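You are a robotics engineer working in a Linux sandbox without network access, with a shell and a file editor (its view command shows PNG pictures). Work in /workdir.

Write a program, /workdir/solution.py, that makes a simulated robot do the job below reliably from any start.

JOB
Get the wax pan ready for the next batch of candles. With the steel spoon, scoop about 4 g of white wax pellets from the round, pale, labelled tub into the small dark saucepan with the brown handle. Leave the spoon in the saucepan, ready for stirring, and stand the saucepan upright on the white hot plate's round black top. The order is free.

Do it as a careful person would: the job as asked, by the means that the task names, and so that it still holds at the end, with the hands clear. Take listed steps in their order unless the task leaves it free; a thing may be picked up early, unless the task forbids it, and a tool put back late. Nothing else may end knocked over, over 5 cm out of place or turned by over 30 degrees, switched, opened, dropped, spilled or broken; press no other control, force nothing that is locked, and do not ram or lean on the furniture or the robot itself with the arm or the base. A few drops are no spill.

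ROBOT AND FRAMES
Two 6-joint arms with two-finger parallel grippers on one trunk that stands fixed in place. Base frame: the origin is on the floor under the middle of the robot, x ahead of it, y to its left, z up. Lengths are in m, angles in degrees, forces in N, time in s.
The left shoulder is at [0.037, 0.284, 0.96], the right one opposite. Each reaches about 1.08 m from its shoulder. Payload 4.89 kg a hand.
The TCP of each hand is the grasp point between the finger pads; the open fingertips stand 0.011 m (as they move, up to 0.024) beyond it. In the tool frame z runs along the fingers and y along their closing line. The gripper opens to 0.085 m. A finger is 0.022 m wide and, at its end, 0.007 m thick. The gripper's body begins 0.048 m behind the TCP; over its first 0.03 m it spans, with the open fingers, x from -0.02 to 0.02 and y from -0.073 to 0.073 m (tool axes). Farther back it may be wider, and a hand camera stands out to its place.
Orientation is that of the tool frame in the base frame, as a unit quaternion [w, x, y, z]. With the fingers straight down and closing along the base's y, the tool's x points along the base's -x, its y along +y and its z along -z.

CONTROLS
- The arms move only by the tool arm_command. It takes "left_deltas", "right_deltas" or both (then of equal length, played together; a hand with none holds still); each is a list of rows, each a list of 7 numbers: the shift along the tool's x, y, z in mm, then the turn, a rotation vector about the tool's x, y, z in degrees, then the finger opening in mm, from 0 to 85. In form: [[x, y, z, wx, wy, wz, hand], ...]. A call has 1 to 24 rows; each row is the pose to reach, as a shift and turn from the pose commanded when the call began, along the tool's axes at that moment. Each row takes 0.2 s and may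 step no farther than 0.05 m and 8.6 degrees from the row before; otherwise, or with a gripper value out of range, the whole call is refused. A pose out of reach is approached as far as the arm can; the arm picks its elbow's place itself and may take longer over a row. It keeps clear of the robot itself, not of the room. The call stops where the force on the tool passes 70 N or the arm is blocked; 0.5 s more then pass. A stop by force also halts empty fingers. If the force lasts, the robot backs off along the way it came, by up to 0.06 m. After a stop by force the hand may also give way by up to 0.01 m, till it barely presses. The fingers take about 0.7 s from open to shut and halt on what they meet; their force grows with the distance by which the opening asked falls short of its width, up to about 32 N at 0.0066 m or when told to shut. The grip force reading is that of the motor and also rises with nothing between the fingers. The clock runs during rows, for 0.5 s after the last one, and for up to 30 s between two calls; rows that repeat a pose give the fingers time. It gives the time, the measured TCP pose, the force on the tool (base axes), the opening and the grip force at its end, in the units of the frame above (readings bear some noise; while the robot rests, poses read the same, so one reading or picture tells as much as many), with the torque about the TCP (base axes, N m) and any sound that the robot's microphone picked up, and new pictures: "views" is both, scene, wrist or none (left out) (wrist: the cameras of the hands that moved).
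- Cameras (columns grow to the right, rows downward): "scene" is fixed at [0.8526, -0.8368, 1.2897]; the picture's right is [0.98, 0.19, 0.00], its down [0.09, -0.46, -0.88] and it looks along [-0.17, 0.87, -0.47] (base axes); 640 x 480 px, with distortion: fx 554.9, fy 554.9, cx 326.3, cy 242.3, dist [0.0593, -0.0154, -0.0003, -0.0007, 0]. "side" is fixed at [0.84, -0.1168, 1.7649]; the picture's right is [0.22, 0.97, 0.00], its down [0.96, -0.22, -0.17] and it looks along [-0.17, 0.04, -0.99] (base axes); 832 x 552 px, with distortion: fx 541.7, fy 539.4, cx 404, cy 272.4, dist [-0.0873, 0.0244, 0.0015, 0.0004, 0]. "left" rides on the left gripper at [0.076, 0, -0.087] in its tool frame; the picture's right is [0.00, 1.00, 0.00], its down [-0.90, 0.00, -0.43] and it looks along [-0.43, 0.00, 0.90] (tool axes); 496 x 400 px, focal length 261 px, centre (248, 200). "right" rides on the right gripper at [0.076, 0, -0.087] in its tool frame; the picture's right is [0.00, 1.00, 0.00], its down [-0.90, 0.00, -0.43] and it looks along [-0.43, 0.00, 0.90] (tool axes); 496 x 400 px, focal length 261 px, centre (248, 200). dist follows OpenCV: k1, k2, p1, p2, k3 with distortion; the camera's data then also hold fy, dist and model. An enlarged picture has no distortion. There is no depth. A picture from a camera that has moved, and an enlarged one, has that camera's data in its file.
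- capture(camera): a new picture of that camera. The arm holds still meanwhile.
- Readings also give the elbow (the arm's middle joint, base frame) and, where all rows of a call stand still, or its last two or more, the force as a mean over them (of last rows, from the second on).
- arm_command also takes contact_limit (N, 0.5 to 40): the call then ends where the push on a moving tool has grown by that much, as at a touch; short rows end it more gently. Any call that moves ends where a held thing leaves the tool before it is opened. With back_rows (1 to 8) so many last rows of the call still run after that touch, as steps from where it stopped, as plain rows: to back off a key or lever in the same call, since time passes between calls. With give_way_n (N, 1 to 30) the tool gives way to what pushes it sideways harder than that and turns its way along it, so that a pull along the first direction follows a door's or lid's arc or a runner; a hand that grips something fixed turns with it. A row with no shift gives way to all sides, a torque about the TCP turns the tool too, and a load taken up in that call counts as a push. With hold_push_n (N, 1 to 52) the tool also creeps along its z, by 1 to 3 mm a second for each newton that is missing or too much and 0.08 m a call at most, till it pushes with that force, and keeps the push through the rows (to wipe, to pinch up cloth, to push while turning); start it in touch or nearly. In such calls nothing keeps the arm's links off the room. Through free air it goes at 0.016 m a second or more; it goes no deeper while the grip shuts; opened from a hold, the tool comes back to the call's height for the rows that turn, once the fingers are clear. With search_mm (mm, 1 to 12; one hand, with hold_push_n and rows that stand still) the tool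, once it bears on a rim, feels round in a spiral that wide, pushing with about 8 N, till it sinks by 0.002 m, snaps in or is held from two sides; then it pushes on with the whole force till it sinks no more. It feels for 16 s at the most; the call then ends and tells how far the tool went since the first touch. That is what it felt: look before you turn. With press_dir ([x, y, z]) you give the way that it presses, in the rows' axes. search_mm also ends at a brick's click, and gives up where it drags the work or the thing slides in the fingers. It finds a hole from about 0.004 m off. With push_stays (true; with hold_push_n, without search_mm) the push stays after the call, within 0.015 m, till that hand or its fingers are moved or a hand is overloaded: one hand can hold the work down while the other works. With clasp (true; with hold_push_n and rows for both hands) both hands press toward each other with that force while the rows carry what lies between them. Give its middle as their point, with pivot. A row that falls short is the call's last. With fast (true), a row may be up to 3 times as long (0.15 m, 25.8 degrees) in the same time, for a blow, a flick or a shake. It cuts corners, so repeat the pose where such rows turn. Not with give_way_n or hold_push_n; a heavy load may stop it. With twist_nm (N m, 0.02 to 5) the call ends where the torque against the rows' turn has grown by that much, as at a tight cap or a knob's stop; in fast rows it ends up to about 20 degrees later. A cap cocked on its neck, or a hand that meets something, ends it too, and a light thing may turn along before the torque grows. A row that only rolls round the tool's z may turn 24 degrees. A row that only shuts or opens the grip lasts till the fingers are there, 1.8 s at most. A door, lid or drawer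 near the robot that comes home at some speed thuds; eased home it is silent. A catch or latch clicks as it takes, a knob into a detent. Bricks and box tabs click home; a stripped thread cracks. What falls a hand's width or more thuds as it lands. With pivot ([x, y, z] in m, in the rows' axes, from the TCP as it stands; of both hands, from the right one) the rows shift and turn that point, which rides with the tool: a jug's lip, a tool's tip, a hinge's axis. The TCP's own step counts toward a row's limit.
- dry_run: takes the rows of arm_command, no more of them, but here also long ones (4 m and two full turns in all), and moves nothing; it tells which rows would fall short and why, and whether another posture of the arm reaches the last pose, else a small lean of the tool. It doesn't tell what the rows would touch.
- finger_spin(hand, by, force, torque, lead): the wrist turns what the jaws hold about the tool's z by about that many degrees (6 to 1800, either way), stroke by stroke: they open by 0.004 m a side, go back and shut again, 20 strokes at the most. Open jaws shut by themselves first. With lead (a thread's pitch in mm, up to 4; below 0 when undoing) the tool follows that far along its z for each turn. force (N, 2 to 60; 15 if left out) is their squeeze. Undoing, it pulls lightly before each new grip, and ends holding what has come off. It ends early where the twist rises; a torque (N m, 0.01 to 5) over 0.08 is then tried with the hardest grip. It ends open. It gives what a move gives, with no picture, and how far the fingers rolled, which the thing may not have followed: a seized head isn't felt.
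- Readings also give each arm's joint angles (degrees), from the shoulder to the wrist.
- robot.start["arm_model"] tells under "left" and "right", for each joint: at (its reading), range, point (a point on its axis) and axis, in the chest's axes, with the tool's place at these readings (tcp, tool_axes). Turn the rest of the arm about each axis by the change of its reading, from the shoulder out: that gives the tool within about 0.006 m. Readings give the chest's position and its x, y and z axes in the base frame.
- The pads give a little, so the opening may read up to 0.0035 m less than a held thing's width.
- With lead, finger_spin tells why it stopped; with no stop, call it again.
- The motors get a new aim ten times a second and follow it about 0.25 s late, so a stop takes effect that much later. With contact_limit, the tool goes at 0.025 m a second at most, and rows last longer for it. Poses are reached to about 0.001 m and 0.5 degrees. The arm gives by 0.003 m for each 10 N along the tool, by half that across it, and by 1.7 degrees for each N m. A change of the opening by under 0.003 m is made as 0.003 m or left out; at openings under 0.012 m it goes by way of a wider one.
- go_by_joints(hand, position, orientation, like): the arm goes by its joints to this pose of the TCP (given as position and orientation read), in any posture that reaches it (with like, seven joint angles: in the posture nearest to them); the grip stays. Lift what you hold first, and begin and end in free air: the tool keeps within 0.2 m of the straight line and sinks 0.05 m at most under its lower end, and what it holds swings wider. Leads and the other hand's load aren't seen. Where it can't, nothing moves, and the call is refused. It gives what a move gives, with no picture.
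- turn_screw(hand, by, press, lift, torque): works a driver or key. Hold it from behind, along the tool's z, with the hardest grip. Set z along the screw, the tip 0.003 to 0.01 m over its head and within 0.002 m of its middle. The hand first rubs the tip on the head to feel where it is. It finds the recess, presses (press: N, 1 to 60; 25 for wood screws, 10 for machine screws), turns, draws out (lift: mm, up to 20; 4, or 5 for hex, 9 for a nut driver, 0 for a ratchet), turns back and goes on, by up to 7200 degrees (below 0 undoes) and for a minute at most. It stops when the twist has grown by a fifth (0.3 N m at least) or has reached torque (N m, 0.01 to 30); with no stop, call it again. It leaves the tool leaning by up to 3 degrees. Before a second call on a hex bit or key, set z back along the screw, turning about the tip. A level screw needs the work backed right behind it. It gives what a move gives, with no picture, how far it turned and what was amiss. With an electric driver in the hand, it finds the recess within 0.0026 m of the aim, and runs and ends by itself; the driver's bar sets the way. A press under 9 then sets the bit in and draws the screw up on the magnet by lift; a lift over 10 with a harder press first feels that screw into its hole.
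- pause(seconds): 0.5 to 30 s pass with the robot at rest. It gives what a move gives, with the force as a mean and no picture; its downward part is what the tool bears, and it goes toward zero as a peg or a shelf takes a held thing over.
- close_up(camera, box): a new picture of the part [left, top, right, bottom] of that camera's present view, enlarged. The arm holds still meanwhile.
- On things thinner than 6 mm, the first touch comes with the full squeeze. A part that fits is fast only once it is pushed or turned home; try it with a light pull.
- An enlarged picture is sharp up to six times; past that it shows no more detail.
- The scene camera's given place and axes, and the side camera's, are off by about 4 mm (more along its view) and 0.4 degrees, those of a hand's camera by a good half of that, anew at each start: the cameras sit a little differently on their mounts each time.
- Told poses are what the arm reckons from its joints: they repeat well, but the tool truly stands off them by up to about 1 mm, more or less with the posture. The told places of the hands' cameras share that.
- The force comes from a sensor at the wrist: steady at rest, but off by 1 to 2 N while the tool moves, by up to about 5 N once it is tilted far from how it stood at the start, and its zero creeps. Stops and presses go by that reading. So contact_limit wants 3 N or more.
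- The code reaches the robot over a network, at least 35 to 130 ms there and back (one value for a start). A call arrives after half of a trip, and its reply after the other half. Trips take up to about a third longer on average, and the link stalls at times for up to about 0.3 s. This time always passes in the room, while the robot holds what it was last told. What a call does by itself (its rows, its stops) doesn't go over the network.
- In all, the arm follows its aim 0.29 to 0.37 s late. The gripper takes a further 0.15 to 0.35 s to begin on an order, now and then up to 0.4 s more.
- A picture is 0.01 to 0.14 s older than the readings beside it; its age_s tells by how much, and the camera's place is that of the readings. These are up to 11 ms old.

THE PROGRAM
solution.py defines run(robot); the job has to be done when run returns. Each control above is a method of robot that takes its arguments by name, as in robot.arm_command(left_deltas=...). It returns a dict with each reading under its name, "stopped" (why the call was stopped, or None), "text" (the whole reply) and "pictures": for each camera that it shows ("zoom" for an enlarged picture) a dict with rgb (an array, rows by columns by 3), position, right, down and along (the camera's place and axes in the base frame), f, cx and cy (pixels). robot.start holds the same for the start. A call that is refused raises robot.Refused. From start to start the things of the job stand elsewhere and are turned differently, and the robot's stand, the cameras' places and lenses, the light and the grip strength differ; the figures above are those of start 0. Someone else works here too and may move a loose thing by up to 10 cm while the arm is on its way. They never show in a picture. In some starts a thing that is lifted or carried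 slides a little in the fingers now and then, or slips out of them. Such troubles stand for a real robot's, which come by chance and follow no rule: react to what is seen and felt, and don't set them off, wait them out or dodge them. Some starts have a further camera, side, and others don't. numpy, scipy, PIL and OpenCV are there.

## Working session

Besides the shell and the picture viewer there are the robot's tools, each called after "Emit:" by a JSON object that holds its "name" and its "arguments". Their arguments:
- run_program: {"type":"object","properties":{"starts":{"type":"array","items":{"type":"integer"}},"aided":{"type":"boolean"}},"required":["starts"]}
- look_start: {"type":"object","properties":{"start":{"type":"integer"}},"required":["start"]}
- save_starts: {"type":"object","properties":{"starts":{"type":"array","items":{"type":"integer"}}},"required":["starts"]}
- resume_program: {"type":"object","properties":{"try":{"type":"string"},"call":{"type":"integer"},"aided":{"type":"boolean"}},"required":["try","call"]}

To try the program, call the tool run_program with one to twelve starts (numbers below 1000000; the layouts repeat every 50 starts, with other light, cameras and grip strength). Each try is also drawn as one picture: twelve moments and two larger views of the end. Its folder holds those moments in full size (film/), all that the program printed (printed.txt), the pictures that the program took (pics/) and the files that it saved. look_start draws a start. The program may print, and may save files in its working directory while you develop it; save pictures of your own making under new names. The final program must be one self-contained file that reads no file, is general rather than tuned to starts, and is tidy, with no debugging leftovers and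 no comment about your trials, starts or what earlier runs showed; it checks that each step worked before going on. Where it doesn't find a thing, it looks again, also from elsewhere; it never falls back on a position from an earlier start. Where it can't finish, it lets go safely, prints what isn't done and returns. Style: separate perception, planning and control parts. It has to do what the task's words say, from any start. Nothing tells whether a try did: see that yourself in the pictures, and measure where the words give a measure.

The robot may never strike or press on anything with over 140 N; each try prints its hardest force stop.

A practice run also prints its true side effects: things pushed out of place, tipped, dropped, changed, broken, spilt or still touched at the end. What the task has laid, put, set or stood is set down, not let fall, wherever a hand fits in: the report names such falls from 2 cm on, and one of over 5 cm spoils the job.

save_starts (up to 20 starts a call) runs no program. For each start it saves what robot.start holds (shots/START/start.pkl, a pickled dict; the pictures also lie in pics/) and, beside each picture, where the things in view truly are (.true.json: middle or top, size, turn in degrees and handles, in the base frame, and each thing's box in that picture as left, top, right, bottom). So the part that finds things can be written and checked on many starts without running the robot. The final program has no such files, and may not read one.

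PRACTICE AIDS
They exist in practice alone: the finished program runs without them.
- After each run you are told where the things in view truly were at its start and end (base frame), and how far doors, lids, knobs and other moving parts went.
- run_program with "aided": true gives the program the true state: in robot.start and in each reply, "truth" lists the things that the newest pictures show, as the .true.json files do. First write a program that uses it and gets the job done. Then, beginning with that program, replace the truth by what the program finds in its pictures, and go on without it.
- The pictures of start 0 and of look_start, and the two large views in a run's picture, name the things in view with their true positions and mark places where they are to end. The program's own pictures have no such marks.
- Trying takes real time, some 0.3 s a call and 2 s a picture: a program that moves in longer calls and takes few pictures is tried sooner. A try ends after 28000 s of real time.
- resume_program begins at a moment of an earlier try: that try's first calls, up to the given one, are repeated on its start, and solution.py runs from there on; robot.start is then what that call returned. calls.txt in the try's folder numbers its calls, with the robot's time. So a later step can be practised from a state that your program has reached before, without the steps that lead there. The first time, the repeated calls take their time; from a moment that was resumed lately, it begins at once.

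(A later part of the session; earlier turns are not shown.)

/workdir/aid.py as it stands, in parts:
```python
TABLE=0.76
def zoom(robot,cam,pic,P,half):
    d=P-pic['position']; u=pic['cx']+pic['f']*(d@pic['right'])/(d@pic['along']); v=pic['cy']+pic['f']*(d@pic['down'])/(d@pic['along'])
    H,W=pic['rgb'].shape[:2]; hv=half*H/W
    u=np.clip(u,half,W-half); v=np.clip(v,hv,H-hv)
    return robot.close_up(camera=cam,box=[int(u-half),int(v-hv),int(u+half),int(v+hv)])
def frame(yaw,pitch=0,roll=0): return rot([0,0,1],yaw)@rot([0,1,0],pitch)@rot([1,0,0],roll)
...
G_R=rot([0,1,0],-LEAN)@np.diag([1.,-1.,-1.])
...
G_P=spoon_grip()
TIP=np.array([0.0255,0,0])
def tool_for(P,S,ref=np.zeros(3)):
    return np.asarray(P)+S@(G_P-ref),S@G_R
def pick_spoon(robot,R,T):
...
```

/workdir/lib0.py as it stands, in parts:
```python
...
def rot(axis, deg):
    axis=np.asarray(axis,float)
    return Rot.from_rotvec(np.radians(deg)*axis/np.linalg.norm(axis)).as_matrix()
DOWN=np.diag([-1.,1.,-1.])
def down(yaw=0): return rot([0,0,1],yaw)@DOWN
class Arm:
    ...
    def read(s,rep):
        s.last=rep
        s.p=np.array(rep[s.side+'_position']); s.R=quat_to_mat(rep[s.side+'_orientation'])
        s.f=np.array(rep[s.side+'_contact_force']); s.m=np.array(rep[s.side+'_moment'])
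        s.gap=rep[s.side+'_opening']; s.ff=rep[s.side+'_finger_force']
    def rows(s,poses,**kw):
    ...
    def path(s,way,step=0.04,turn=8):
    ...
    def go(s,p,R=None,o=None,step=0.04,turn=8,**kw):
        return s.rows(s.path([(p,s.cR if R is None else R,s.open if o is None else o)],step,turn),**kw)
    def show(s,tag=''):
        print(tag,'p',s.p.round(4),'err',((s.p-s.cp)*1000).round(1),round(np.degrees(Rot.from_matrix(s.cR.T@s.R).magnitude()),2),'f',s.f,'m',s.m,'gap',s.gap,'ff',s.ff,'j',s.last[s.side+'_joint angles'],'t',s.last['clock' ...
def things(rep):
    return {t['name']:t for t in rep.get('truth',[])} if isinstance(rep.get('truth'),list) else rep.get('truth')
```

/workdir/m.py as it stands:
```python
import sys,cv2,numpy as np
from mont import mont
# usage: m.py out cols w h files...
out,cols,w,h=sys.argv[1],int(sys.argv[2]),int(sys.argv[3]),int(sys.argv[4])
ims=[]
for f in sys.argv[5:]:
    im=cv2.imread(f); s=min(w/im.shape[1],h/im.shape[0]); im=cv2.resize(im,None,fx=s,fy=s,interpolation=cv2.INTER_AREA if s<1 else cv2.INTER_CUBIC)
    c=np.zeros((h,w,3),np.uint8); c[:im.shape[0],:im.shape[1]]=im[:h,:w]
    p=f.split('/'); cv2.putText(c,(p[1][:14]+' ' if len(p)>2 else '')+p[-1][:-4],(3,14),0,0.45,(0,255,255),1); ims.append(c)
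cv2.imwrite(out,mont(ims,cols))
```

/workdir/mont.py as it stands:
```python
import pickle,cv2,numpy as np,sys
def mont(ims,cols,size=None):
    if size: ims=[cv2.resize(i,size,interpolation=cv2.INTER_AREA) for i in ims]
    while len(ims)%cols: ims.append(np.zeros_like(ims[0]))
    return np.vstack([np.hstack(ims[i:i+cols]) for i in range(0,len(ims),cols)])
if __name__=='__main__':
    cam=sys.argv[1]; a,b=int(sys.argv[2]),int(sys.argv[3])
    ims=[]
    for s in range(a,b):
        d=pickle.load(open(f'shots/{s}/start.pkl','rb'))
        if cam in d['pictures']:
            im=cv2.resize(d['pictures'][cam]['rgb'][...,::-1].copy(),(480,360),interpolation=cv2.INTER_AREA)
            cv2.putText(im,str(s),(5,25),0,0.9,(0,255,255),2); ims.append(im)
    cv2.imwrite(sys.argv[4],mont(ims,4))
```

View /workdir/tmp/m.png

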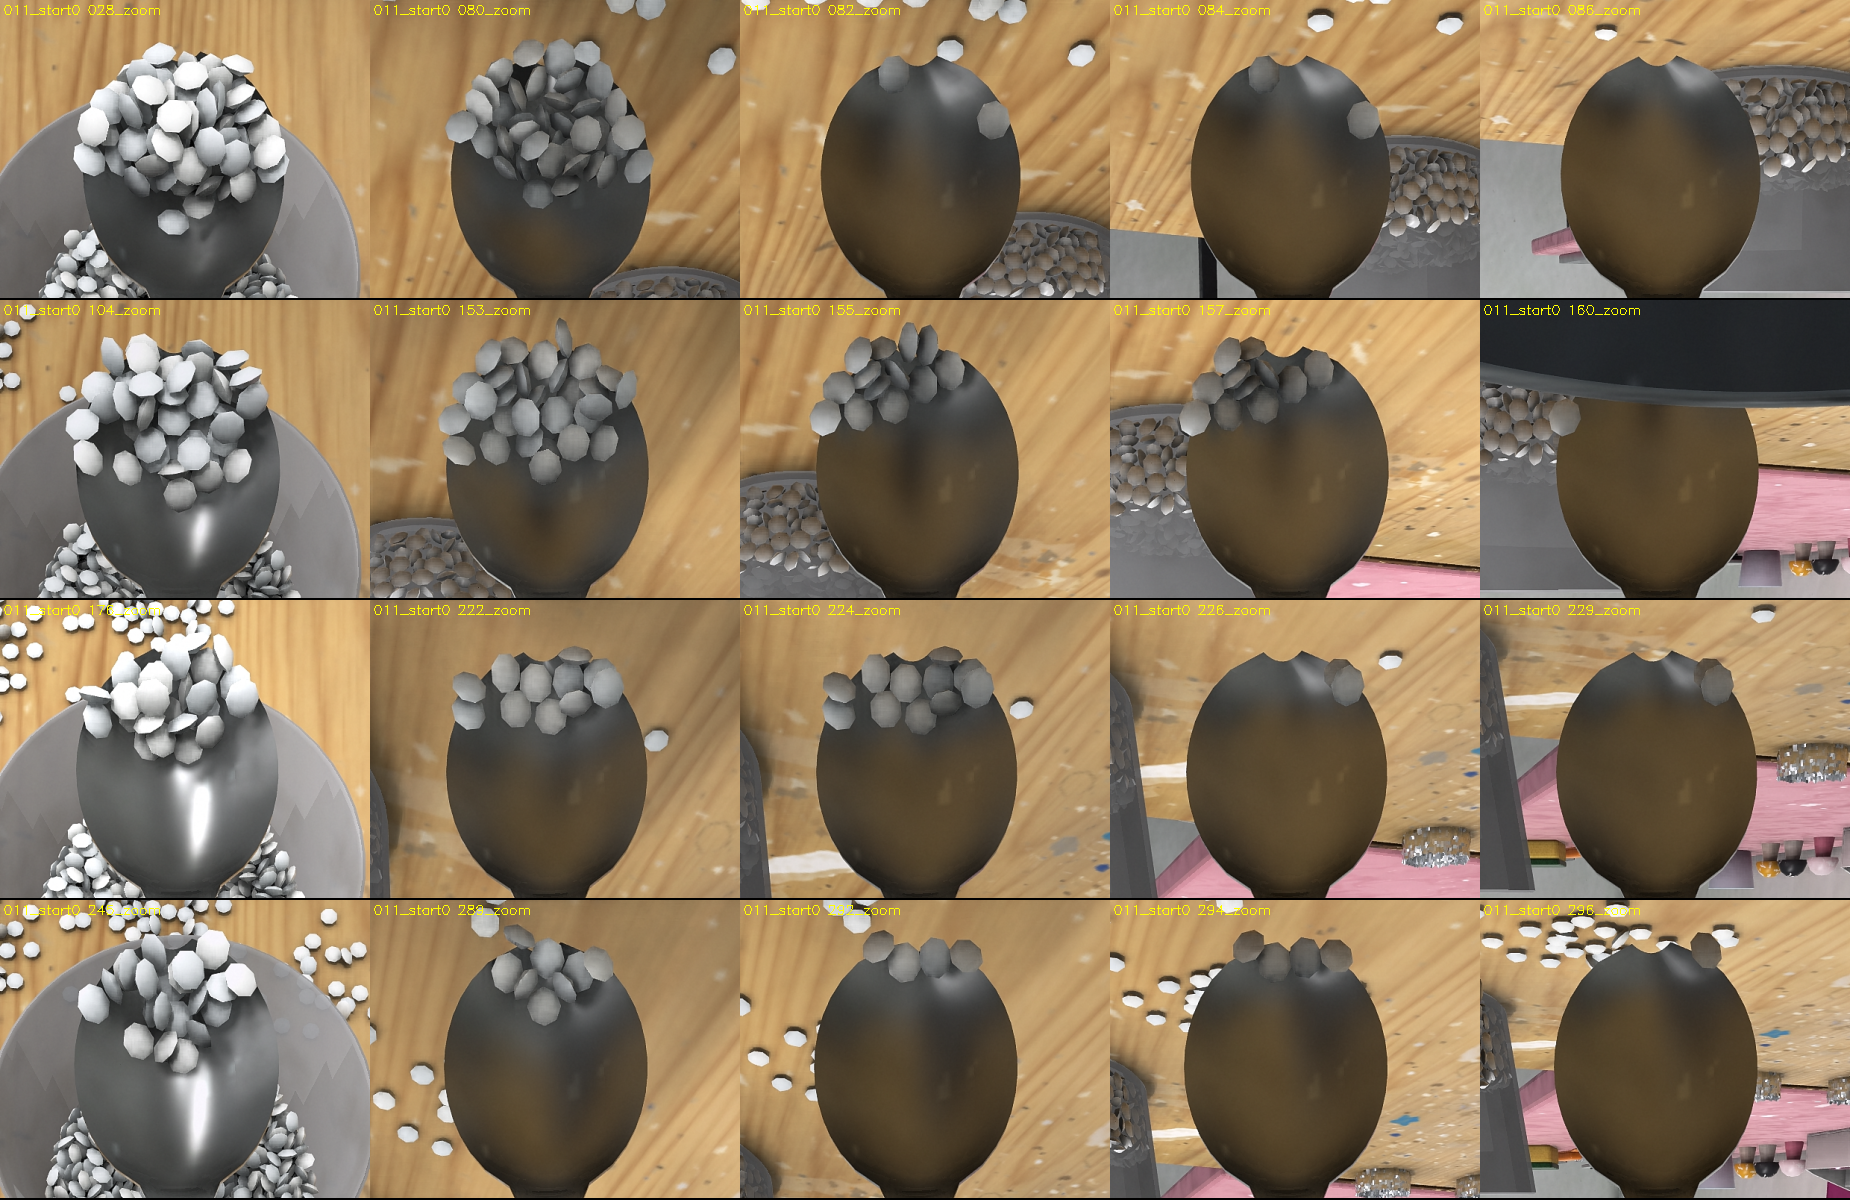

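```bash
cd /workdir; f=$(ls runs/011_start0/pics/*zoom.png | tail -1); python3 m.py tmp/m.png 1 1500 1000 $f
```

```text
(no output)
```

View /workdir/tmp/m.png

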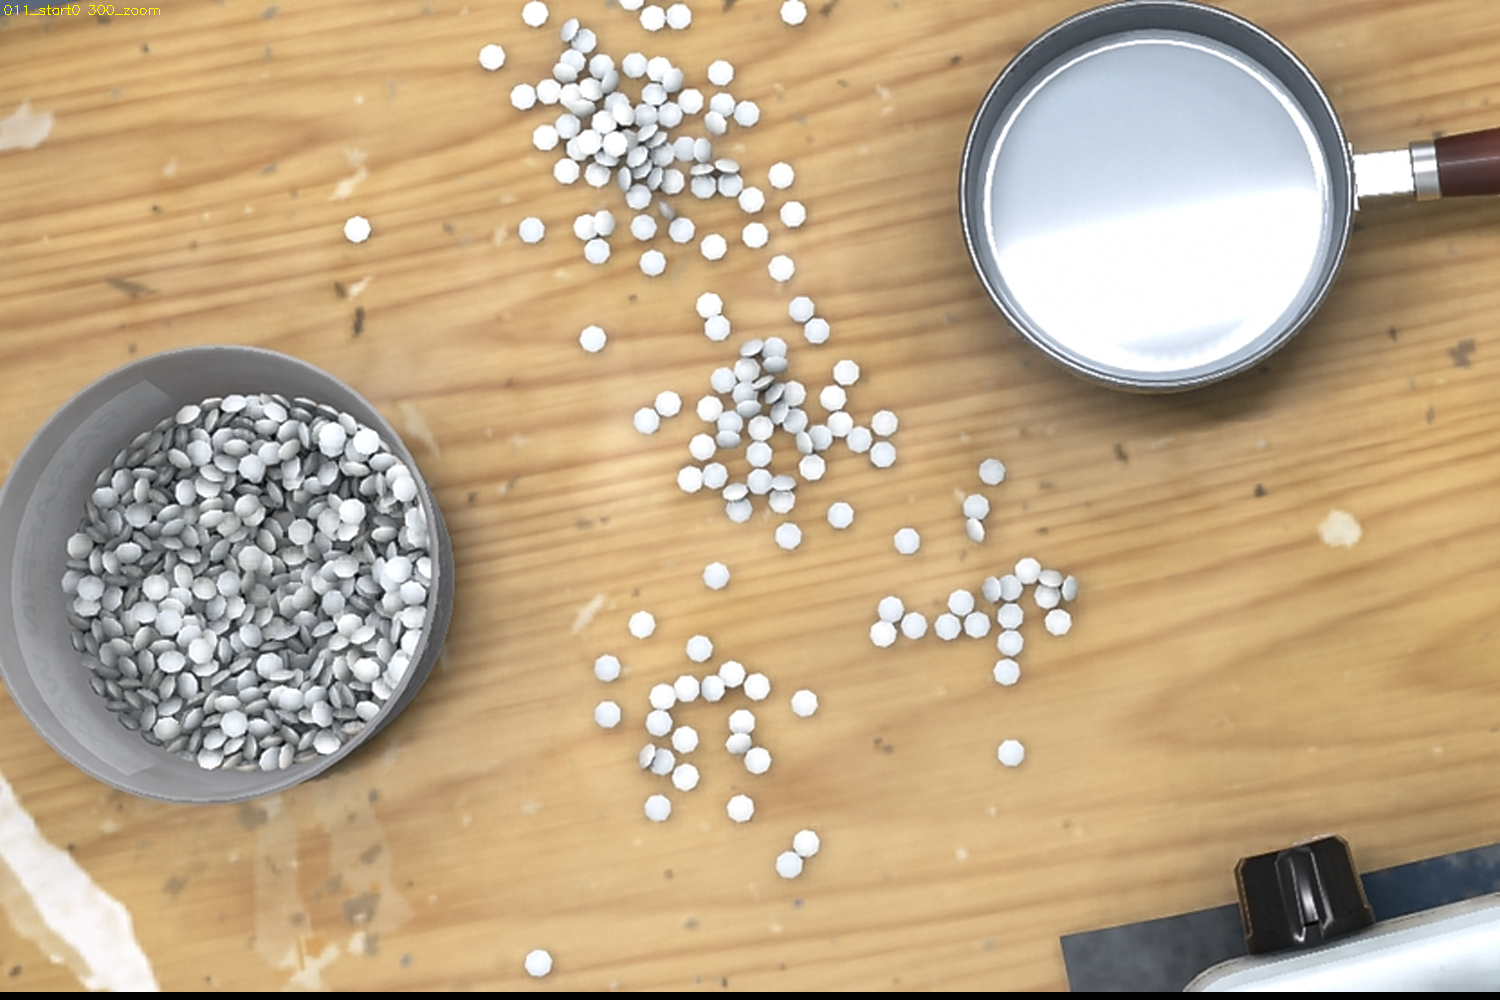

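```bash
cd /workdir; cat >> aid.py <<'E'
def pan_grip(lean,roll=0,r=0.088):
    M=rot([0,1,0],-6.5)@rot([1,0,0],roll)@rot([0,1,0],6.5+lean)@DOWN
    return np.array([r,0,0.0455+(r-0.068)*0.11])-M[:,2]*0.002,M
E
cat > p1.py <<'E'
def run(robot):
    T=things(robot.start)
    R=Arm(robot,'right'); L=Arm(robot,'left')
    tub=np.array(T['wax pellet tub']['centre']); pan=np.array(T['wax pan']['centre']); py=T['wax pan']['yaw']
    pan[:2]-=0.0575*frame(py)[:2,0]; pan[2]=TABLE
    hp=np.array(T['hot plate ring']['top'])
    gp,gM=pan_grip(32)
    def hold(c,yaw,o=0): return (np.asarray(c)+frame(yaw)@gp,frame(yaw)@gM,o)
    def tp(r):
        t=things(r); 
        for n in ('wax pan','steel spoon'):
            if n in t: print('    ',n,t[n]['centre'],t[n]['yaw'],t[n]['tilt'],t[n]['foot_top_z'])
    L.rows(L.path([hold(pan+[0,0,0.10],py,45)]),views='wrist'); L.show('above')
    L.rows(L.path([hold(pan,py,45)],step=0.02),views='wrist'); L.show('at')
    L.rows([(L.cp,L.cR,0)]*2); L.show('shut')
    L.rows(L.path([hold(pan+[0,0,0.015],py)],step=0.005),views='wrist'); L.show('lift'); tp(L.last)
    L.rows(L.path([hold(pan+[0,0,0.085],py)],step=0.01),views='wrist'); L.show('lift'); tp(L.last)
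    L.rows(L.path([hold(hp+[0,0,0.02],135)],step=0.012,turn=4),views='both'); L.show('over'); tp(L.last)
    L.rows(L.path([hold(hp+[0,0,-0.008],135)],step=0.002),contact_limit=4,views='wrist'); L.show('down'); tp(L.last)
    L.rows([(L.cp,L.cR,45)]*2,views='wrist'); L.show('open'); tp(L.last)
    L.go(L.cp-L.cR[:,2]*0.08); L.go([0.6,0.3,1.08],down(0))
    pick_spoon(robot,R,T)
    def at(c,r,z,pitch,yaw,roll=0,ref=TIP): return (*tool_for(np.r_[c[:2]+r*frame(yaw)[:2,0],z],frame(yaw,pitch,roll),ref),0)
    yaw=80
    R.rows(R.path([at(tub,0.0,0.88,20,yaw),at(tub,-0.01,0.85,55,yaw),at(tub,-0.015,0.80,55,yaw)]))
    R.rows(R.path([at(tub,0.005,0.770,50,yaw),at(tub,0.038,0.769,41,yaw)],step=0.006,turn=4))
    R.rows(R.path([at(tub,0.042,0.79,30,yaw),at(tub,0.042,0.81,21,yaw),at(tub,0.042,0.845,3,yaw),at(tub,0.03,0.87,0,yaw)],step=0.006,turn=4),views='wrist')
    robot.close_up(camera='right',box=[178,0,318,113])
    O=np.zeros(3)
    R.rows(R.path([at(tub,0.03,0.91,0,yaw),at(hp,0.0,0.91,0,yaw,0,O)],step=0.015),views='wrist'); R.show('over pan')
    R.rows(R.path([at(hp,0.005,0.892,25,yaw,0,O)],step=0.01,turn=4),views='wrist')
    for roll in (-60,-90,-110,-130):
        R.rows(R.path([at(hp,0.0,0.895,40,yaw,roll,O)],step=0.02,turn=5),views='both'); R.show('roll')
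    R.rows(R.path([at(hp,0.0,0.895,40,yaw,-60,O),at(hp,0.0,0.895,35,yaw,0,O)]))
    R.rows(R.path([at(hp,0.030,0.870,38,yaw),at(hp,0.032,0.850,38,yaw)],step=0.01),views='both'); R.show('dip')
    R.rows(R.path([at(hp,0.032,0.826,40,yaw)],step=0.002),contact_limit=3,views='both'); R.show('bottom'); tp(R.last)
    R.rows([(R.cp+[0,0,0.001],R.cR,0),(R.cp+[0,0,0.001],R.cR,25),(R.cp+[0,0,0.001],R.cR,25)],views='both'); tp(R.last)
    R.go(R.cp-R.cR[:,2]*0.08,views='both'); tp(R.last)
    r=robot.pause(seconds=3)
    zoom(robot,'scene',robot.start['pictures']['scene'],hp+[0,-0.03,0.05],90)
E
cat lib0.py kin.py aid.py p1.py > solution.py; sed -i "s/,'ff',s.ff,'j',s.last\[s.side+'_joint angles'\],'t',s.last\['clock'\])/,'j',np.round(s.last[s.side+'_joint angles']).astype(int).tolist())/" lib0.py solution.py
```

```text
(no output)
```

Emit:
{"name": "run_program", "arguments": {"starts": [0], "aided": true}}

```text
start 0: the program ran to its end; ended at 77 s after 35 calls; force stops 0; side effects: spilled 76 ml or g; spilled 8 ml, which were soaked up; hot plate was pushed out of place; plate mat was pushed out of place; wax pan was dropped, not set down; something was spilt; picture: runs/013_start0/film.png
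truly, at the start (base frame, m): steel spoon middle [0.9, -0.194, 0.769], turned -91.0 degrees; wax pellet tub middle [0.752, -0.339, 0.798], turned -12.0 degrees; wax pan middle [0.714, -0.006, 0.793], turned 83.0 degrees; hot plate ring top [0.973, -0.039, 0.826], turned -91.0 degrees
truly, at the end (base frame, m): steel spoon middle [0.94, -0.202, 0.768], turned -116.0 degrees; wax pellet tub middle [0.76, -0.383, 0.798], turned -25.0 degrees; wax pan middle [0.89, 0.043, 0.793], turned 134.0 degrees; hot plate ring top [1.074, -0.03, 0.826], turned -86.0 degrees; hot plate knob middle [0.989, -0.064, 0.792], turned to 0.0 degrees (shut 0.0, open 240.0); hot plate middle [1.069, -0.028, 0.794], turned -84.0 degrees; foil mould middle [1.036, -0.177, 0.767], turned 144.0 degrees; wax-filled foil mould middle [0.982, -0.241, 0.767], turned 92.0 degrees; foil mould middle [1.02, -0.223, 0.767], turned 127.0 degrees; foil mould middle [1.068, -0.204, 0.767], turned -136.0 degrees; square felt mat middle [1.077, -0.027, 0.761], its own corners [[0.978, 0.06, 0.761], [0.993, -0.126, 0.761], [1.164, -0.115, 0.761], [1.161, 0.072, 0.761]], 100% lying open; foil mould middle [1.041, -0.27, 0.767], turned -71.0 degrees; foil mould middle [1.074, -0.245, 0.767], turned -88.0 degrees; foil mould middle [1.085, -0.285, 0.767], turned 54.0 degrees; foil mould middle [1.132, -0.237, 0.768], turned 9.0 degrees; wax granule bag middle [1.204, -0.084, 0.805]
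truly, parts that move: hot plate knob turns from 0 (shut) to 240 (open) degrees: 0 at the start, 0 to 0 on the way, 0 at the end
 force on the tool change 0.0061 0.3 
touch p [ 0.895  -0.2399  0.7892] err [0. 0. 0.] 0.0 f [-0.7  0.7  0.4] m [ 0.02 -0.09 -0.05] gap 0.0257 j [-6, 57, 0, 68, 135, 57, 84]
plan [ 0.89544686 -0.24005212  0.78711455]
backed p [ 0.8962 -0.2399  0.7904] err [0.8 0.2 0.2] 0.44 f [-0.7  0.2 -0.2] m [ 0.   -0.07 -0.02] gap 0.0257 j [-6, 57, 0, 68, 134, 57, 84]
shut p [ 0.8961 -0.2399  0.7904] err [0.7 0.2 0.2] 0.4 f [-0.7  0.8 -0.8] m [ 0.   -0.1  -0.05] gap 0.0 j [-6, 57, 0, 68, 135, 57, 84]
lift p [ 0.8959 -0.24    0.81  ] err [ 0.5  0.1 -0.2] 0.4 f [-1.2  0.2 -1. ] m [ 0.09 -0.19 -0.07] gap 0.0 j [-6, 55, 0, 68, 134, 57, 84]
lift p [ 0.8752 -0.2405  0.9097] err [-0.2 -0.4 -0.5] 0.4 f [-1.5  0.6 -0.9] m [ 0.04 -0.2  -0.12] gap 0.0 j [-6, 45, 0, 70, 126, 57, 84]
over pan p [ 0.9536 -0.1437  0.9259] err [-1.  -0.2 -0.2] 0.47 f [-1.   0.3 -0.5] m [ 0.03 -0.12 -0.04] gap 0.0 j [1, 65, 0, 29, 100, 59, 102]
stopped: None 0.018 13.3 []
roll p [ 0.9462 -0.1112  0.9688] err [ 0.1  0.4 -0.6] 0.21 f [ 1.5  2.5 -0.2] m [-0.27  0.1  -0.26] gap 0.0 j [14, 52, 0, 63, 162, 100, 72]
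roll p [ 0.9428 -0.1154  0.9635] err [-0.3  0.9  0.3] 0.3 f [0.6 2.9 0.8] m [-0.18  0.09 -0.35] gap 0.0 j [9, 56, 0, 72, 198, 84, 52]
roll p [ 0.9439 -0.1196  0.959 ] err [ 0.5  0.3 -0. ] 0.12 f [-0.7  2.8  1.1] m [-0.11  0.09 -0.37] gap 0.0 j [5, 63, 0, 69, 215, 68, 44]
stopped: stopped in row 5 (right hand): the arm was blocked (forearm  0.0309 7.6 
roll p [ 0.9497 -0.1211  0.9858] err [0. 0. 0.] 0.0 f [-2.   2.7  0.9] m [-0.03  0.09 -0.5 ] gap 0.0 j [2, 67, 0, 62, 220, 59, 41]
stopped: None 0.0051 19.0 ['hardest press of base, trunk or arm so far: 76 N']
stopped: None 0.0301 19.1 ['hardest press of base, trunk or arm so far: 76 N']
dip p [ 0.9532 -0.1148  0.9682] err [0. 0. 0.] 0.0 f [ 0.7  1.1 -0.4] m [-0.16  0.09 -0.07] gap 0.0 j [13, 71, 0, 7, 92, 98, 101]
stopped: None 0.0455 17.4 ['hardest press of base, trunk or arm so far: 76 N']
bottom p [ 0.9515 -0.1148  0.9653] err [0. 0. 0.] 0.0 f [0.5 1.1 0. ] m [-0.16  0.07 -0.06] gap 0.0 j [13, 72, 0, 5, 90, 99, 102]
     wax pan [0.89, 0.043, 0.793] 134.0 0 [0.76, 0.826]
     steel spoon [0.94, -0.202, 0.768] -116.0 11 [0.756, 0.781]
     wax pan [0.89, 0.043, 0.793] 134.0 0 [0.76, 0.826]
     steel spoon [0.94, -0.202, 0.768] -116.0 11 [0.756, 0.781]
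stopped: None 0.0452 0.3 ['hardest press of base, trunk or arm so far: 76 N']
     wax pan [0.89, 0.043, 0.793] 134.0 0 [0.76, 0.826]
     steel spoon [0.94, -0.202, 0.768] -116.0 11 [0.756, 0.781]
```

```bash
cd /workdir; head -22 runs/013_start0/printed.txt | cut -c1-200; python3 m.py tmp/m.png 4 420 340 $(ls runs/013_start0/pics/*{left,scene}.png | sort | tail -n +3 | head -8)
```

```text
above p [0.7178 0.0248 0.9097] err [-0.  -0.5  0.3] 0.11 f [-0.6 -0.4 -0.5] m [ 0.02 -0.05  0.04] gap 0.0451 j [11, 38, 0, 79, 120, 58, 95]
at p [0.7178 0.025  0.8095] err [-0.  -0.3  0.1] 0.11 f [ 0.2 -0.8  0.4] m [0.16 0.03 0.  ] gap 0.0451 j [11, 46, 0, 83, 131, 58, 95]
shut p [0.7177 0.025  0.8095] err [-0.1 -0.3  0.1] 0.17 f [ 0.8 -0.5  0.2] m [0.12 0.1  0.04] gap 0.0168 j [11, 46, 0, 83, 131, 58, 95]
lift p [0.7171 0.0246 0.8242] err [-0.7 -0.7 -0.2] 0.21 f [ 0.3 -1.2 -2.2] m [ 0.23  0.06 -0.05] gap 0.0168 j [11, 45, 0, 82, 130, 58, 95]
     wax pan [0.714, -0.004, 0.804] 83.0 6 [0.759, 0.848]
     steel spoon [0.9, -0.194, 0.769] -91.0 14 [0.755, 0.783]
lift p [0.7176 0.0254 0.8946] err [-0.2  0.1  0.2] 0.21 f [-0.4 -1.3 -2.2] m [ 0.31 -0.07  0.01] gap 0.0168 j [11, 40, 0, 80, 122, 58, 95]
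     wax pan [0.716, 0.013, 0.856] 83.0 37 [0.765, 0.946]
     steel spoon [0.9, -0.194, 0.769] -91.0 14 [0.755, 0.783]
over p [0.9089 0.024  0.8957] err [-1.1  0.   0.3] 0.63 f [-3.8 -0.4 -1.1] m [-0.11  0.15 -0.22] gap 0.0168 j [12, 56, 0, 55, 138, 73, 151]
     wax pan [0.917, 0.015, 0.857] 134.0 37 [0.766, 0.948]
     steel spoon [0.94, -0.202, 0.768] -114.0 11 [0.756, 0.781]
stopped: stopped in row 4 (left hand): the force on the tool changed  0.0272 0.3 
down p [0.9094 0.0245 0.8946] err [0. 0. 0.] 0.0 f [-0.5  0.4 -1.8] m [ 0.04  0.12 -0.04] gap 0.0168 j [12, 56, 0, 55, 139, 73, 151]
     wax pan [0.918, 0.015, 0.856] 134.0 37 [0.765, 0.947]
     steel spoon [0.94, -0.202, 0.768] -114.0 11 [0.756, 0.781]
open p [0.9098 0.0237 0.8947] err [ 0.4 -0.8  0.1] 0.0 f [ 0.2 -0.8  0. ] m [0.12 0.02 0.03] gap 0.0451 j [12, 56, 0, 55, 139, 73, 151]
     wax pan [0.89, 0.043, 0.793] 134.0 0 [0.76, 0.826]
     steel spoon [0.94, -0.202, 0.768] -114.0 11 [0.756, 0.781]
above p [ 0.895  -0.2397  0.8866] err [-0.4  0.4 -0.5] 0.38 f [-1.2  0.4 -0.3] m [ 0.02 -0.17 -0.07] gap 0.0295 j [-6, 50, 0, 66, 125, 57, 84]
near p [ 0.8952 -0.24    0.8068] err [-0.2  0.1 -0.3] 0.11 f [-0.8  0.5 -0.4] m [ 0.01 -0.11 -0.03] gap 0.0257 j [-6, 55, 0, 68, 134, 57, 84]
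stopped: stopped in row 12 (right hand): the force on the tool change 0.0061 0.3 
```

View /workdir/tmp/m.png

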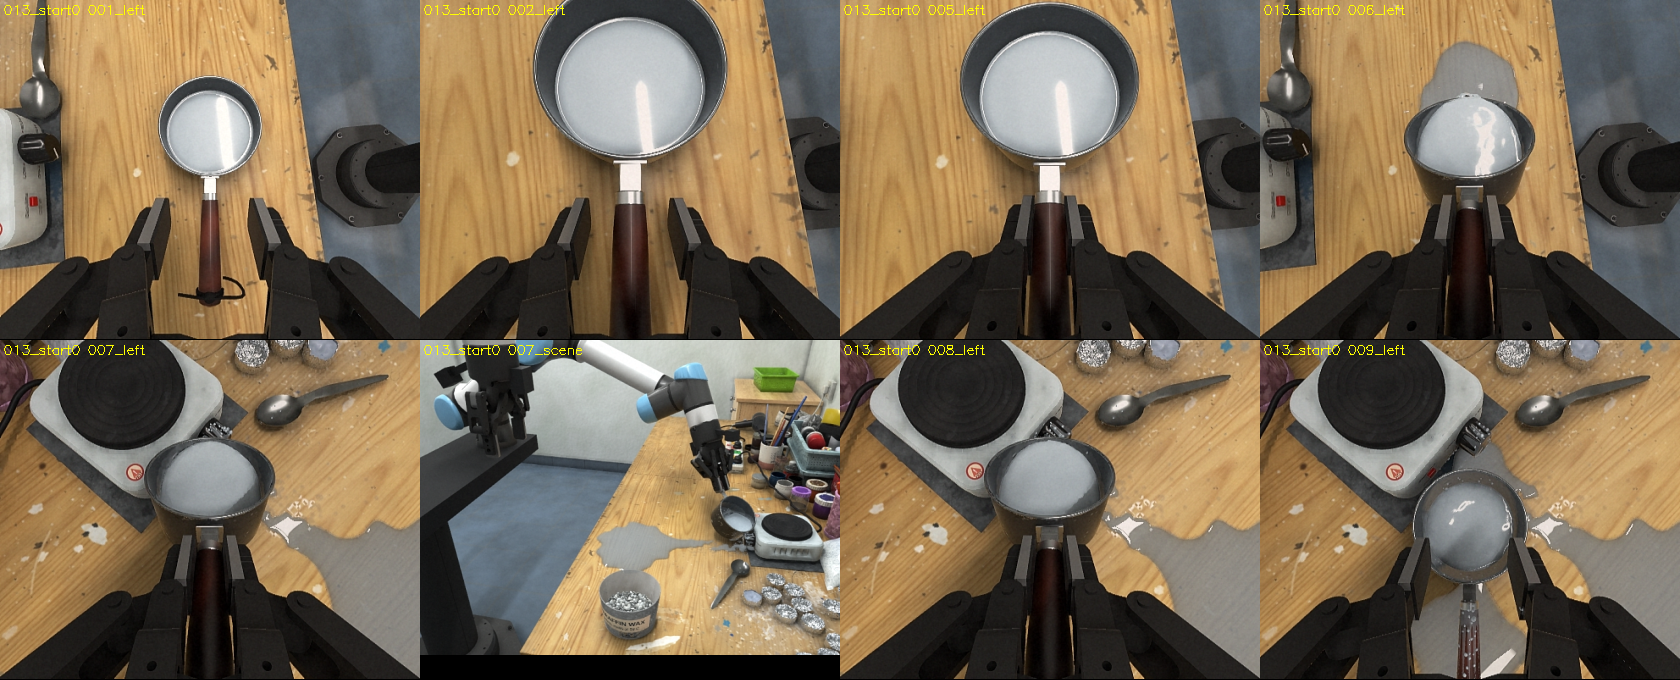

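```bash
cd /workdir; cat >> aid.py <<'E'
def rim_grip(az,lean,depth):
    # closing line radial at azimuth az (pan frame); lean about it
    M=rot([1,0,0],lean)@down(90)
    corner=0.0235*np.cos(np.radians(lean))+0.011*abs(np.sin(np.radians(lean)))
    p=np.array([0.0475,0,0.0548-depth+corner]); p[1]=-M[1,2]*0.016
    return frame(az)@p,frame(az)@M
E
cat > p1.py <<'E'
def run(robot):
    L=Arm(robot,'left')
    tests=[('H2',pan_grip(0,0,0.078),45),('H3',pan_grip(5,45,0.079),45),('H4',pan_grip(55,0,0.084),45),('H5',pan_grip(30,45,0.084),45),('H6',pan_grip(10,60,0.08),40),('R1',rim_grip(60,0,0.013),25),('R2',rim_grip(45,-30,0.015),25)]
    def state():
        t=things(robot.capture(camera='side'))['wax pan']; return t
    for name,(gp,gM),op in tests:
        t=state(); pan=np.array(t['centre']); py=t['yaw']; pan[:2]-=0.0575*frame(py)[:2,0]; pan[2]=TABLE
        def hold(c,yaw,o=0): return (np.asarray(c)+frame(yaw)@gp,frame(yaw)@gM,o)
        L.rows(L.path([hold(pan+[0,0,0.12],py,op)]))
        p,M,_=hold(pan,py)
        L.rows(L.path([(p-M[:,2]*0.05,M,op),(p,M,op)],step=0.02)); m0=L.m.copy(); f0=L.f.copy()
        L.rows([(L.cp,L.cR,0)]*2); g=L.gap
        L.rows(L.path([hold(pan+[0,0,0.018],py)],step=0.004),views='wrist'); t1=state()
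        r=robot.pause(seconds=8); t2=state()
        print(name,'gap',g,L.ff,'tilt',t1['tilt'],t2['tilt'],'foot',t1['foot_top_z'],t2['foot_top_z'],'df',(np.array(r['left_mean force'])-f0).round(1),'dm',(L.m-m0).round(2))
        L.rows(L.path([hold(pan,py)],step=0.004))
        L.rows([(L.cp,L.cR,op)]*2)
        L.rows(L.path([(p-M[:,2]*0.05,M,op),hold(pan+[0,0,0.12],py,op)]))
E
cat lib0.py kin.py aid.py p1.py > solution.py; python3 - <<'E'
exec(open('/workdir/solution.py').read())
for g in (pan_grip(5,45),pan_grip(30,45),rim_grip(60,0,.013),rim_grip(45,-30,.015)): print((frame(83)@g[0]).round(3),(frame(83)@g[1][:,2]).round(2),(frame(83)@g[1][:,0]).round(2))
E
```

```text
[0.012 0.087 0.049] [-0.7  -0.03 -0.71] [ 0.02 -1.    0.03]
[0.012 0.088 0.049] [-0.63 -0.45 -0.63] [ 0.31 -0.89  0.33]
[-0.038  0.029  0.065] [ 0.  0. -1.] [0.6 0.8 0. ]
[-0.036  0.033  0.066] [ 0.39  0.31 -0.87] [0.68 0.53 0.5 ]
```

```bash
cd /workdir; sed -i 's/pan_grip(5,45,/pan_grip(5,-45,/; s/pan_grip(30,45,/pan_grip(30,-45,/; s/pan_grip(10,60,/pan_grip(10,-60,/; s/        L.rows(L.path(\[hold(pan+\[0,0,0.12\],py,op)\]))/        L.rows(L.path([(np.array([0.66,0.08,0.97]),down(0),op),hold(pan+[0,0,0.12],py,op)]))/' p1.py; cat lib0.py kin.py aid.py p1.py > solution.py
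```

```text
(no output)
```

Emit:
{"name": "run_program", "arguments": {"starts": [0], "aided": true}}

```text
start 0: the program ran to its end; ended at 179 s after 79 calls; force stops 0; side effects: none; picture: runs/014_start0/film.png
truly, at the start (base frame, m): steel spoon middle [0.9, -0.194, 0.769], turned -91.0 degrees; wax pellet tub middle [0.752, -0.339, 0.798], turned -12.0 degrees; wax pan middle [0.714, -0.006, 0.793], turned 83.0 degrees; hot plate ring top [0.973, -0.039, 0.826], turned -91.0 degrees
truly, at the end (base frame, m): steel spoon middle [0.9, -0.194, 0.769], turned -91.0 degrees; wax pellet tub middle [0.752, -0.339, 0.798], turned -12.0 degrees; wax pan middle [0.716, -0.004, 0.793], turned 84.0 degrees; hot plate ring top [0.973, -0.039, 0.826], turned -91.0 degrees; hot plate knob middle [0.885, -0.066, 0.792], turned to 0.0 degrees (shut 0.0, open 240.0); hot plate middle [0.968, -0.038, 0.794], turned -89.0 degrees; square felt mat middle [0.977, -0.036, 0.761], its own corners [[0.886, 0.059, 0.761], [0.884, -0.128, 0.761], [1.066, -0.131, 0.761], [1.069, 0.056, 0.761]], 100% lying open; wax-filled foil mould middle [0.982, -0.241, 0.767], turned 92.0 degrees; foil mould middle [1.036, -0.177, 0.767], turned 144.0 degrees; foil mould middle [1.02, -0.223, 0.767], turned 127.0 degrees
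truly, parts that move: hot plate knob turns from 0 (shut) to 240 (open) degrees: 0 at the start, 0 to 0 on the way, 0 at the end
H2 gap 0.0163 31.9 tilt 8 8 foot [0.759, 0.855] [0.759, 0.856] df [-0.2  0.  -3. ] dm [ 0.07 -0.02 -0.03]
H3 gap 0.0156 32.0 tilt 1 1 foot [0.775, 0.846] [0.775, 0.846] df [-0.4  0.4 -2.9] dm [ 0.11 -0.05 -0.03]
H4 gap 0.0168 30.9 tilt 0 1 foot [0.777, 0.845] [0.775, 0.845] df [ 0.1 -0.4 -2.2] dm [ 0.26 -0.02 -0.01]
H5 gap 0.0161 31.9 tilt 1 2 foot [0.775, 0.846] [0.774, 0.846] df [ 1.6 -0.4 -4.1] dm [ 0.09 -0.04 -0.09]
H6 gap 0.0163 32.3 tilt 2 2 foot [0.772, 0.847] [0.771, 0.847] df [ 1.   0.8 -4.2] dm [ 0.08 -0.11 -0.11]
R1 gap 0.0053 30.3 tilt 4 4 foot [0.771, 0.848] [0.771, 0.849] df [ 1.3 -0.3 -3.7] dm [ 0.06  0.26 -0.02]
R2 gap 0.0053 30.4 tilt 2 2 foot [0.775, 0.847] [0.774, 0.848] df [ 0.1  0.2 -3.4] dm [ 0.03  0.08 -0.08]
```

```bash
cd /workdir; python3 m.py tmp/m.png 4 420 340 $(ls runs/014_start0/pics/*left.png | sort | tail -n +2)
```

```text
(no output)
```

View /workdir/tmp/m.png

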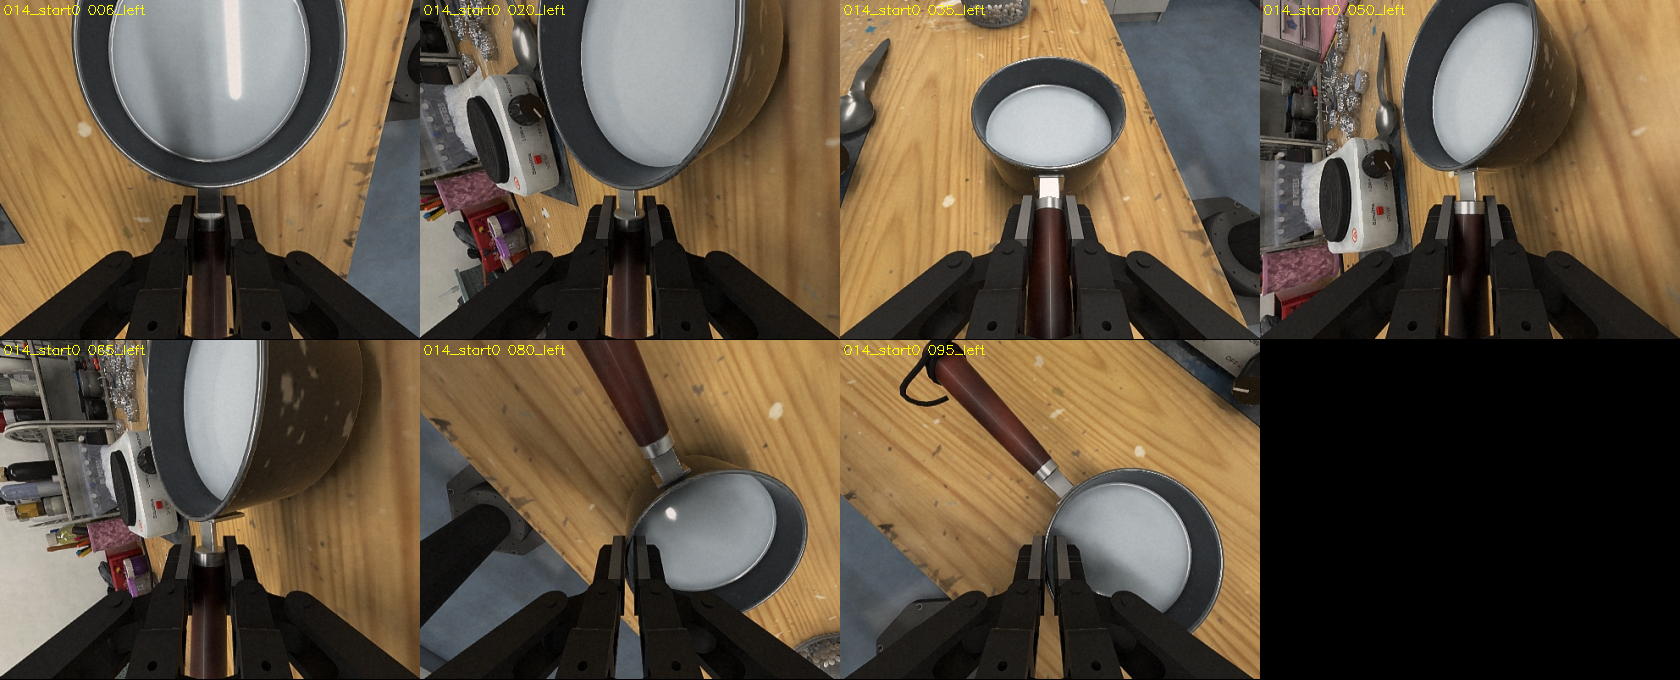

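```bash
cd /workdir; cat > p1.py <<'E'
def run(robot):
    R=Arm(robot,'right'); R.open=0
    pan=np.array([0.707,-0.063]); yaw=60
    def tp(r):
        t=things(r); 
        for n in ('wax pan','steel spoon'):
            if n in t: print('    ',n,t[n]['centre'],t[n]['yaw'],t[n]['tilt'],t[n]['foot_top_z'])
    def at(c,r,z,pitch,roll=0,ref=TIP): return (*tool_for(np.r_[c[:2]+r*frame(yaw)[:2,0],z],frame(yaw,pitch,roll),ref),0)
    R.rows(R.path([at(pan,0.03,0.808,30)],step=0.01,turn=4),views='wrist')
    R.rows(R.path([at(pan,0.032,0.785,33)],step=0.005),views='wrist')
    R.rows(R.path([at(pan,0.032,0.770,38)],step=0.005),views='wrist')
    R.rows(R.path([at(pan,0.03,0.815,30)],step=0.005),views='wrist')
    R.rows(R.path([at(pan,0.034,0.772,38)],step=0.01))
    R.rows(R.path([at(pan,0.034,0.755,38)],step=0.002),contact_limit=3,views='wrist'); R.show('bottom'); tp(R.last)
    print('tip',R.p+R.R@G_R.T@(TIP-G_P))
    R.rows([(R.cp+[0,0,0.001],R.cR,0),(R.cp+[0,0,0.001],R.cR,25),(R.cp+[0,0,0.001],R.cR,25)],views='wrist'); tp(R.last)
    R.go(R.cp-R.cR[:,2]*0.08,views='wrist'); tp(R.last)
    r=robot.pause(seconds=3)
    r=robot.capture(camera='scene'); tp(r)
    zoom(robot,'scene',r['pictures']['scene'],np.r_[pan,0.81]+[0,-0.03,0],90)
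E
cat lib0.py kin.py aid.py p1.py > solution.py
```

```text
(no output)
```

Emit:
{"name": "resume_program", "arguments": {"try": "005_start0", "call": 15, "aided": true}}

```text
start 0: the program ran to its end; ended at 48 s after 11 calls; force stops 0; side effects: none; picture: runs/015_start0/film.png
truly, at the start (base frame, m): steel spoon middle [0.9, -0.194, 0.769], turned -91.0 degrees; wax pellet tub middle [0.752, -0.339, 0.798], turned -12.0 degrees; wax pan middle [0.714, -0.006, 0.793], turned 83.0 degrees; hot plate ring top [0.973, -0.039, 0.826], turned -91.0 degrees
truly, at the end (base frame, m): steel spoon middle [0.689, -0.095, 0.806], turned -119.0 degrees; wax pellet tub middle [0.758, -0.328, 0.798], turned -11.0 degrees; wax pan middle [0.713, -0.006, 0.793], turned 83.0 degrees; hot plate ring top [0.973, -0.039, 0.826], turned -91.0 degrees; hot plate knob middle [0.885, -0.066, 0.792], turned to -0.0 degrees (shut 0.0, open 240.0); hot plate middle [0.968, -0.038, 0.794], turned -89.0 degrees; square felt mat middle [0.977, -0.036, 0.761], its own corners [[0.886, 0.059, 0.761], [0.884, -0.128, 0.761], [1.066, -0.131, 0.761], [1.069, 0.056, 0.761]], 100% lying open; wax-filled foil mould middle [0.982, -0.241, 0.767], turned 92.0 degrees; foil mould middle [1.02, -0.223, 0.767], turned 127.0 degrees; foil mould middle [1.036, -0.177, 0.767], turned 144.0 degrees; foil mould middle [1.041, -0.27, 0.767], turned -71.0 degrees; foil mould middle [1.068, -0.204, 0.767], turned -136.0 degrees; foil mould middle [1.074, -0.245, 0.767], turned -88.0 degrees
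truly, parts that move: hot plate knob turns from 0 (shut) to 240 (open) degrees: -0 at the start, -0 to -0 on the way, -0 at the end
bottom p [ 0.677  -0.1151  0.8487] err [-0.1 -0.3  0. ] 0.22 f [-0.4 -0.5  0.5] m [ 0.02 -0.06  0.  ] gap 0.0103 j [17, 38, 0, 83, 116, 94, 137]
     wax pan [0.714, -0.006, 0.793] 83.0 0 [0.76, 0.826]
     steel spoon [0.69, -0.092, 0.808] -118.0 29 [0.758, 0.858]
tip [ 0.72418697 -0.03412957  0.75489129]
     wax pan [0.714, -0.006, 0.793] 83.0 0 [0.76, 0.826]
     steel spoon [0.689, -0.095, 0.806] -119.0 27 [0.758, 0.853]
     wax pan [0.714, -0.006, 0.793] 83.0 0 [0.76, 0.826]
     steel spoon [0.689, -0.095, 0.806] -119.0 27 [0.758, 0.853]
     wax pan [0.713, -0.006, 0.793] 83.0 0 [0.76, 0.826]
     steel spoon [0.689, -0.095, 0.806] -119.0 27 [0.758, 0.853]
```

```bash
cd /workdir; python3 m.py tmp/m.png 4 420 340 $(ls runs/015_start0/pics/*{right,zoom}.png | sort | tail -n 8)
```

```text
(no output)
```

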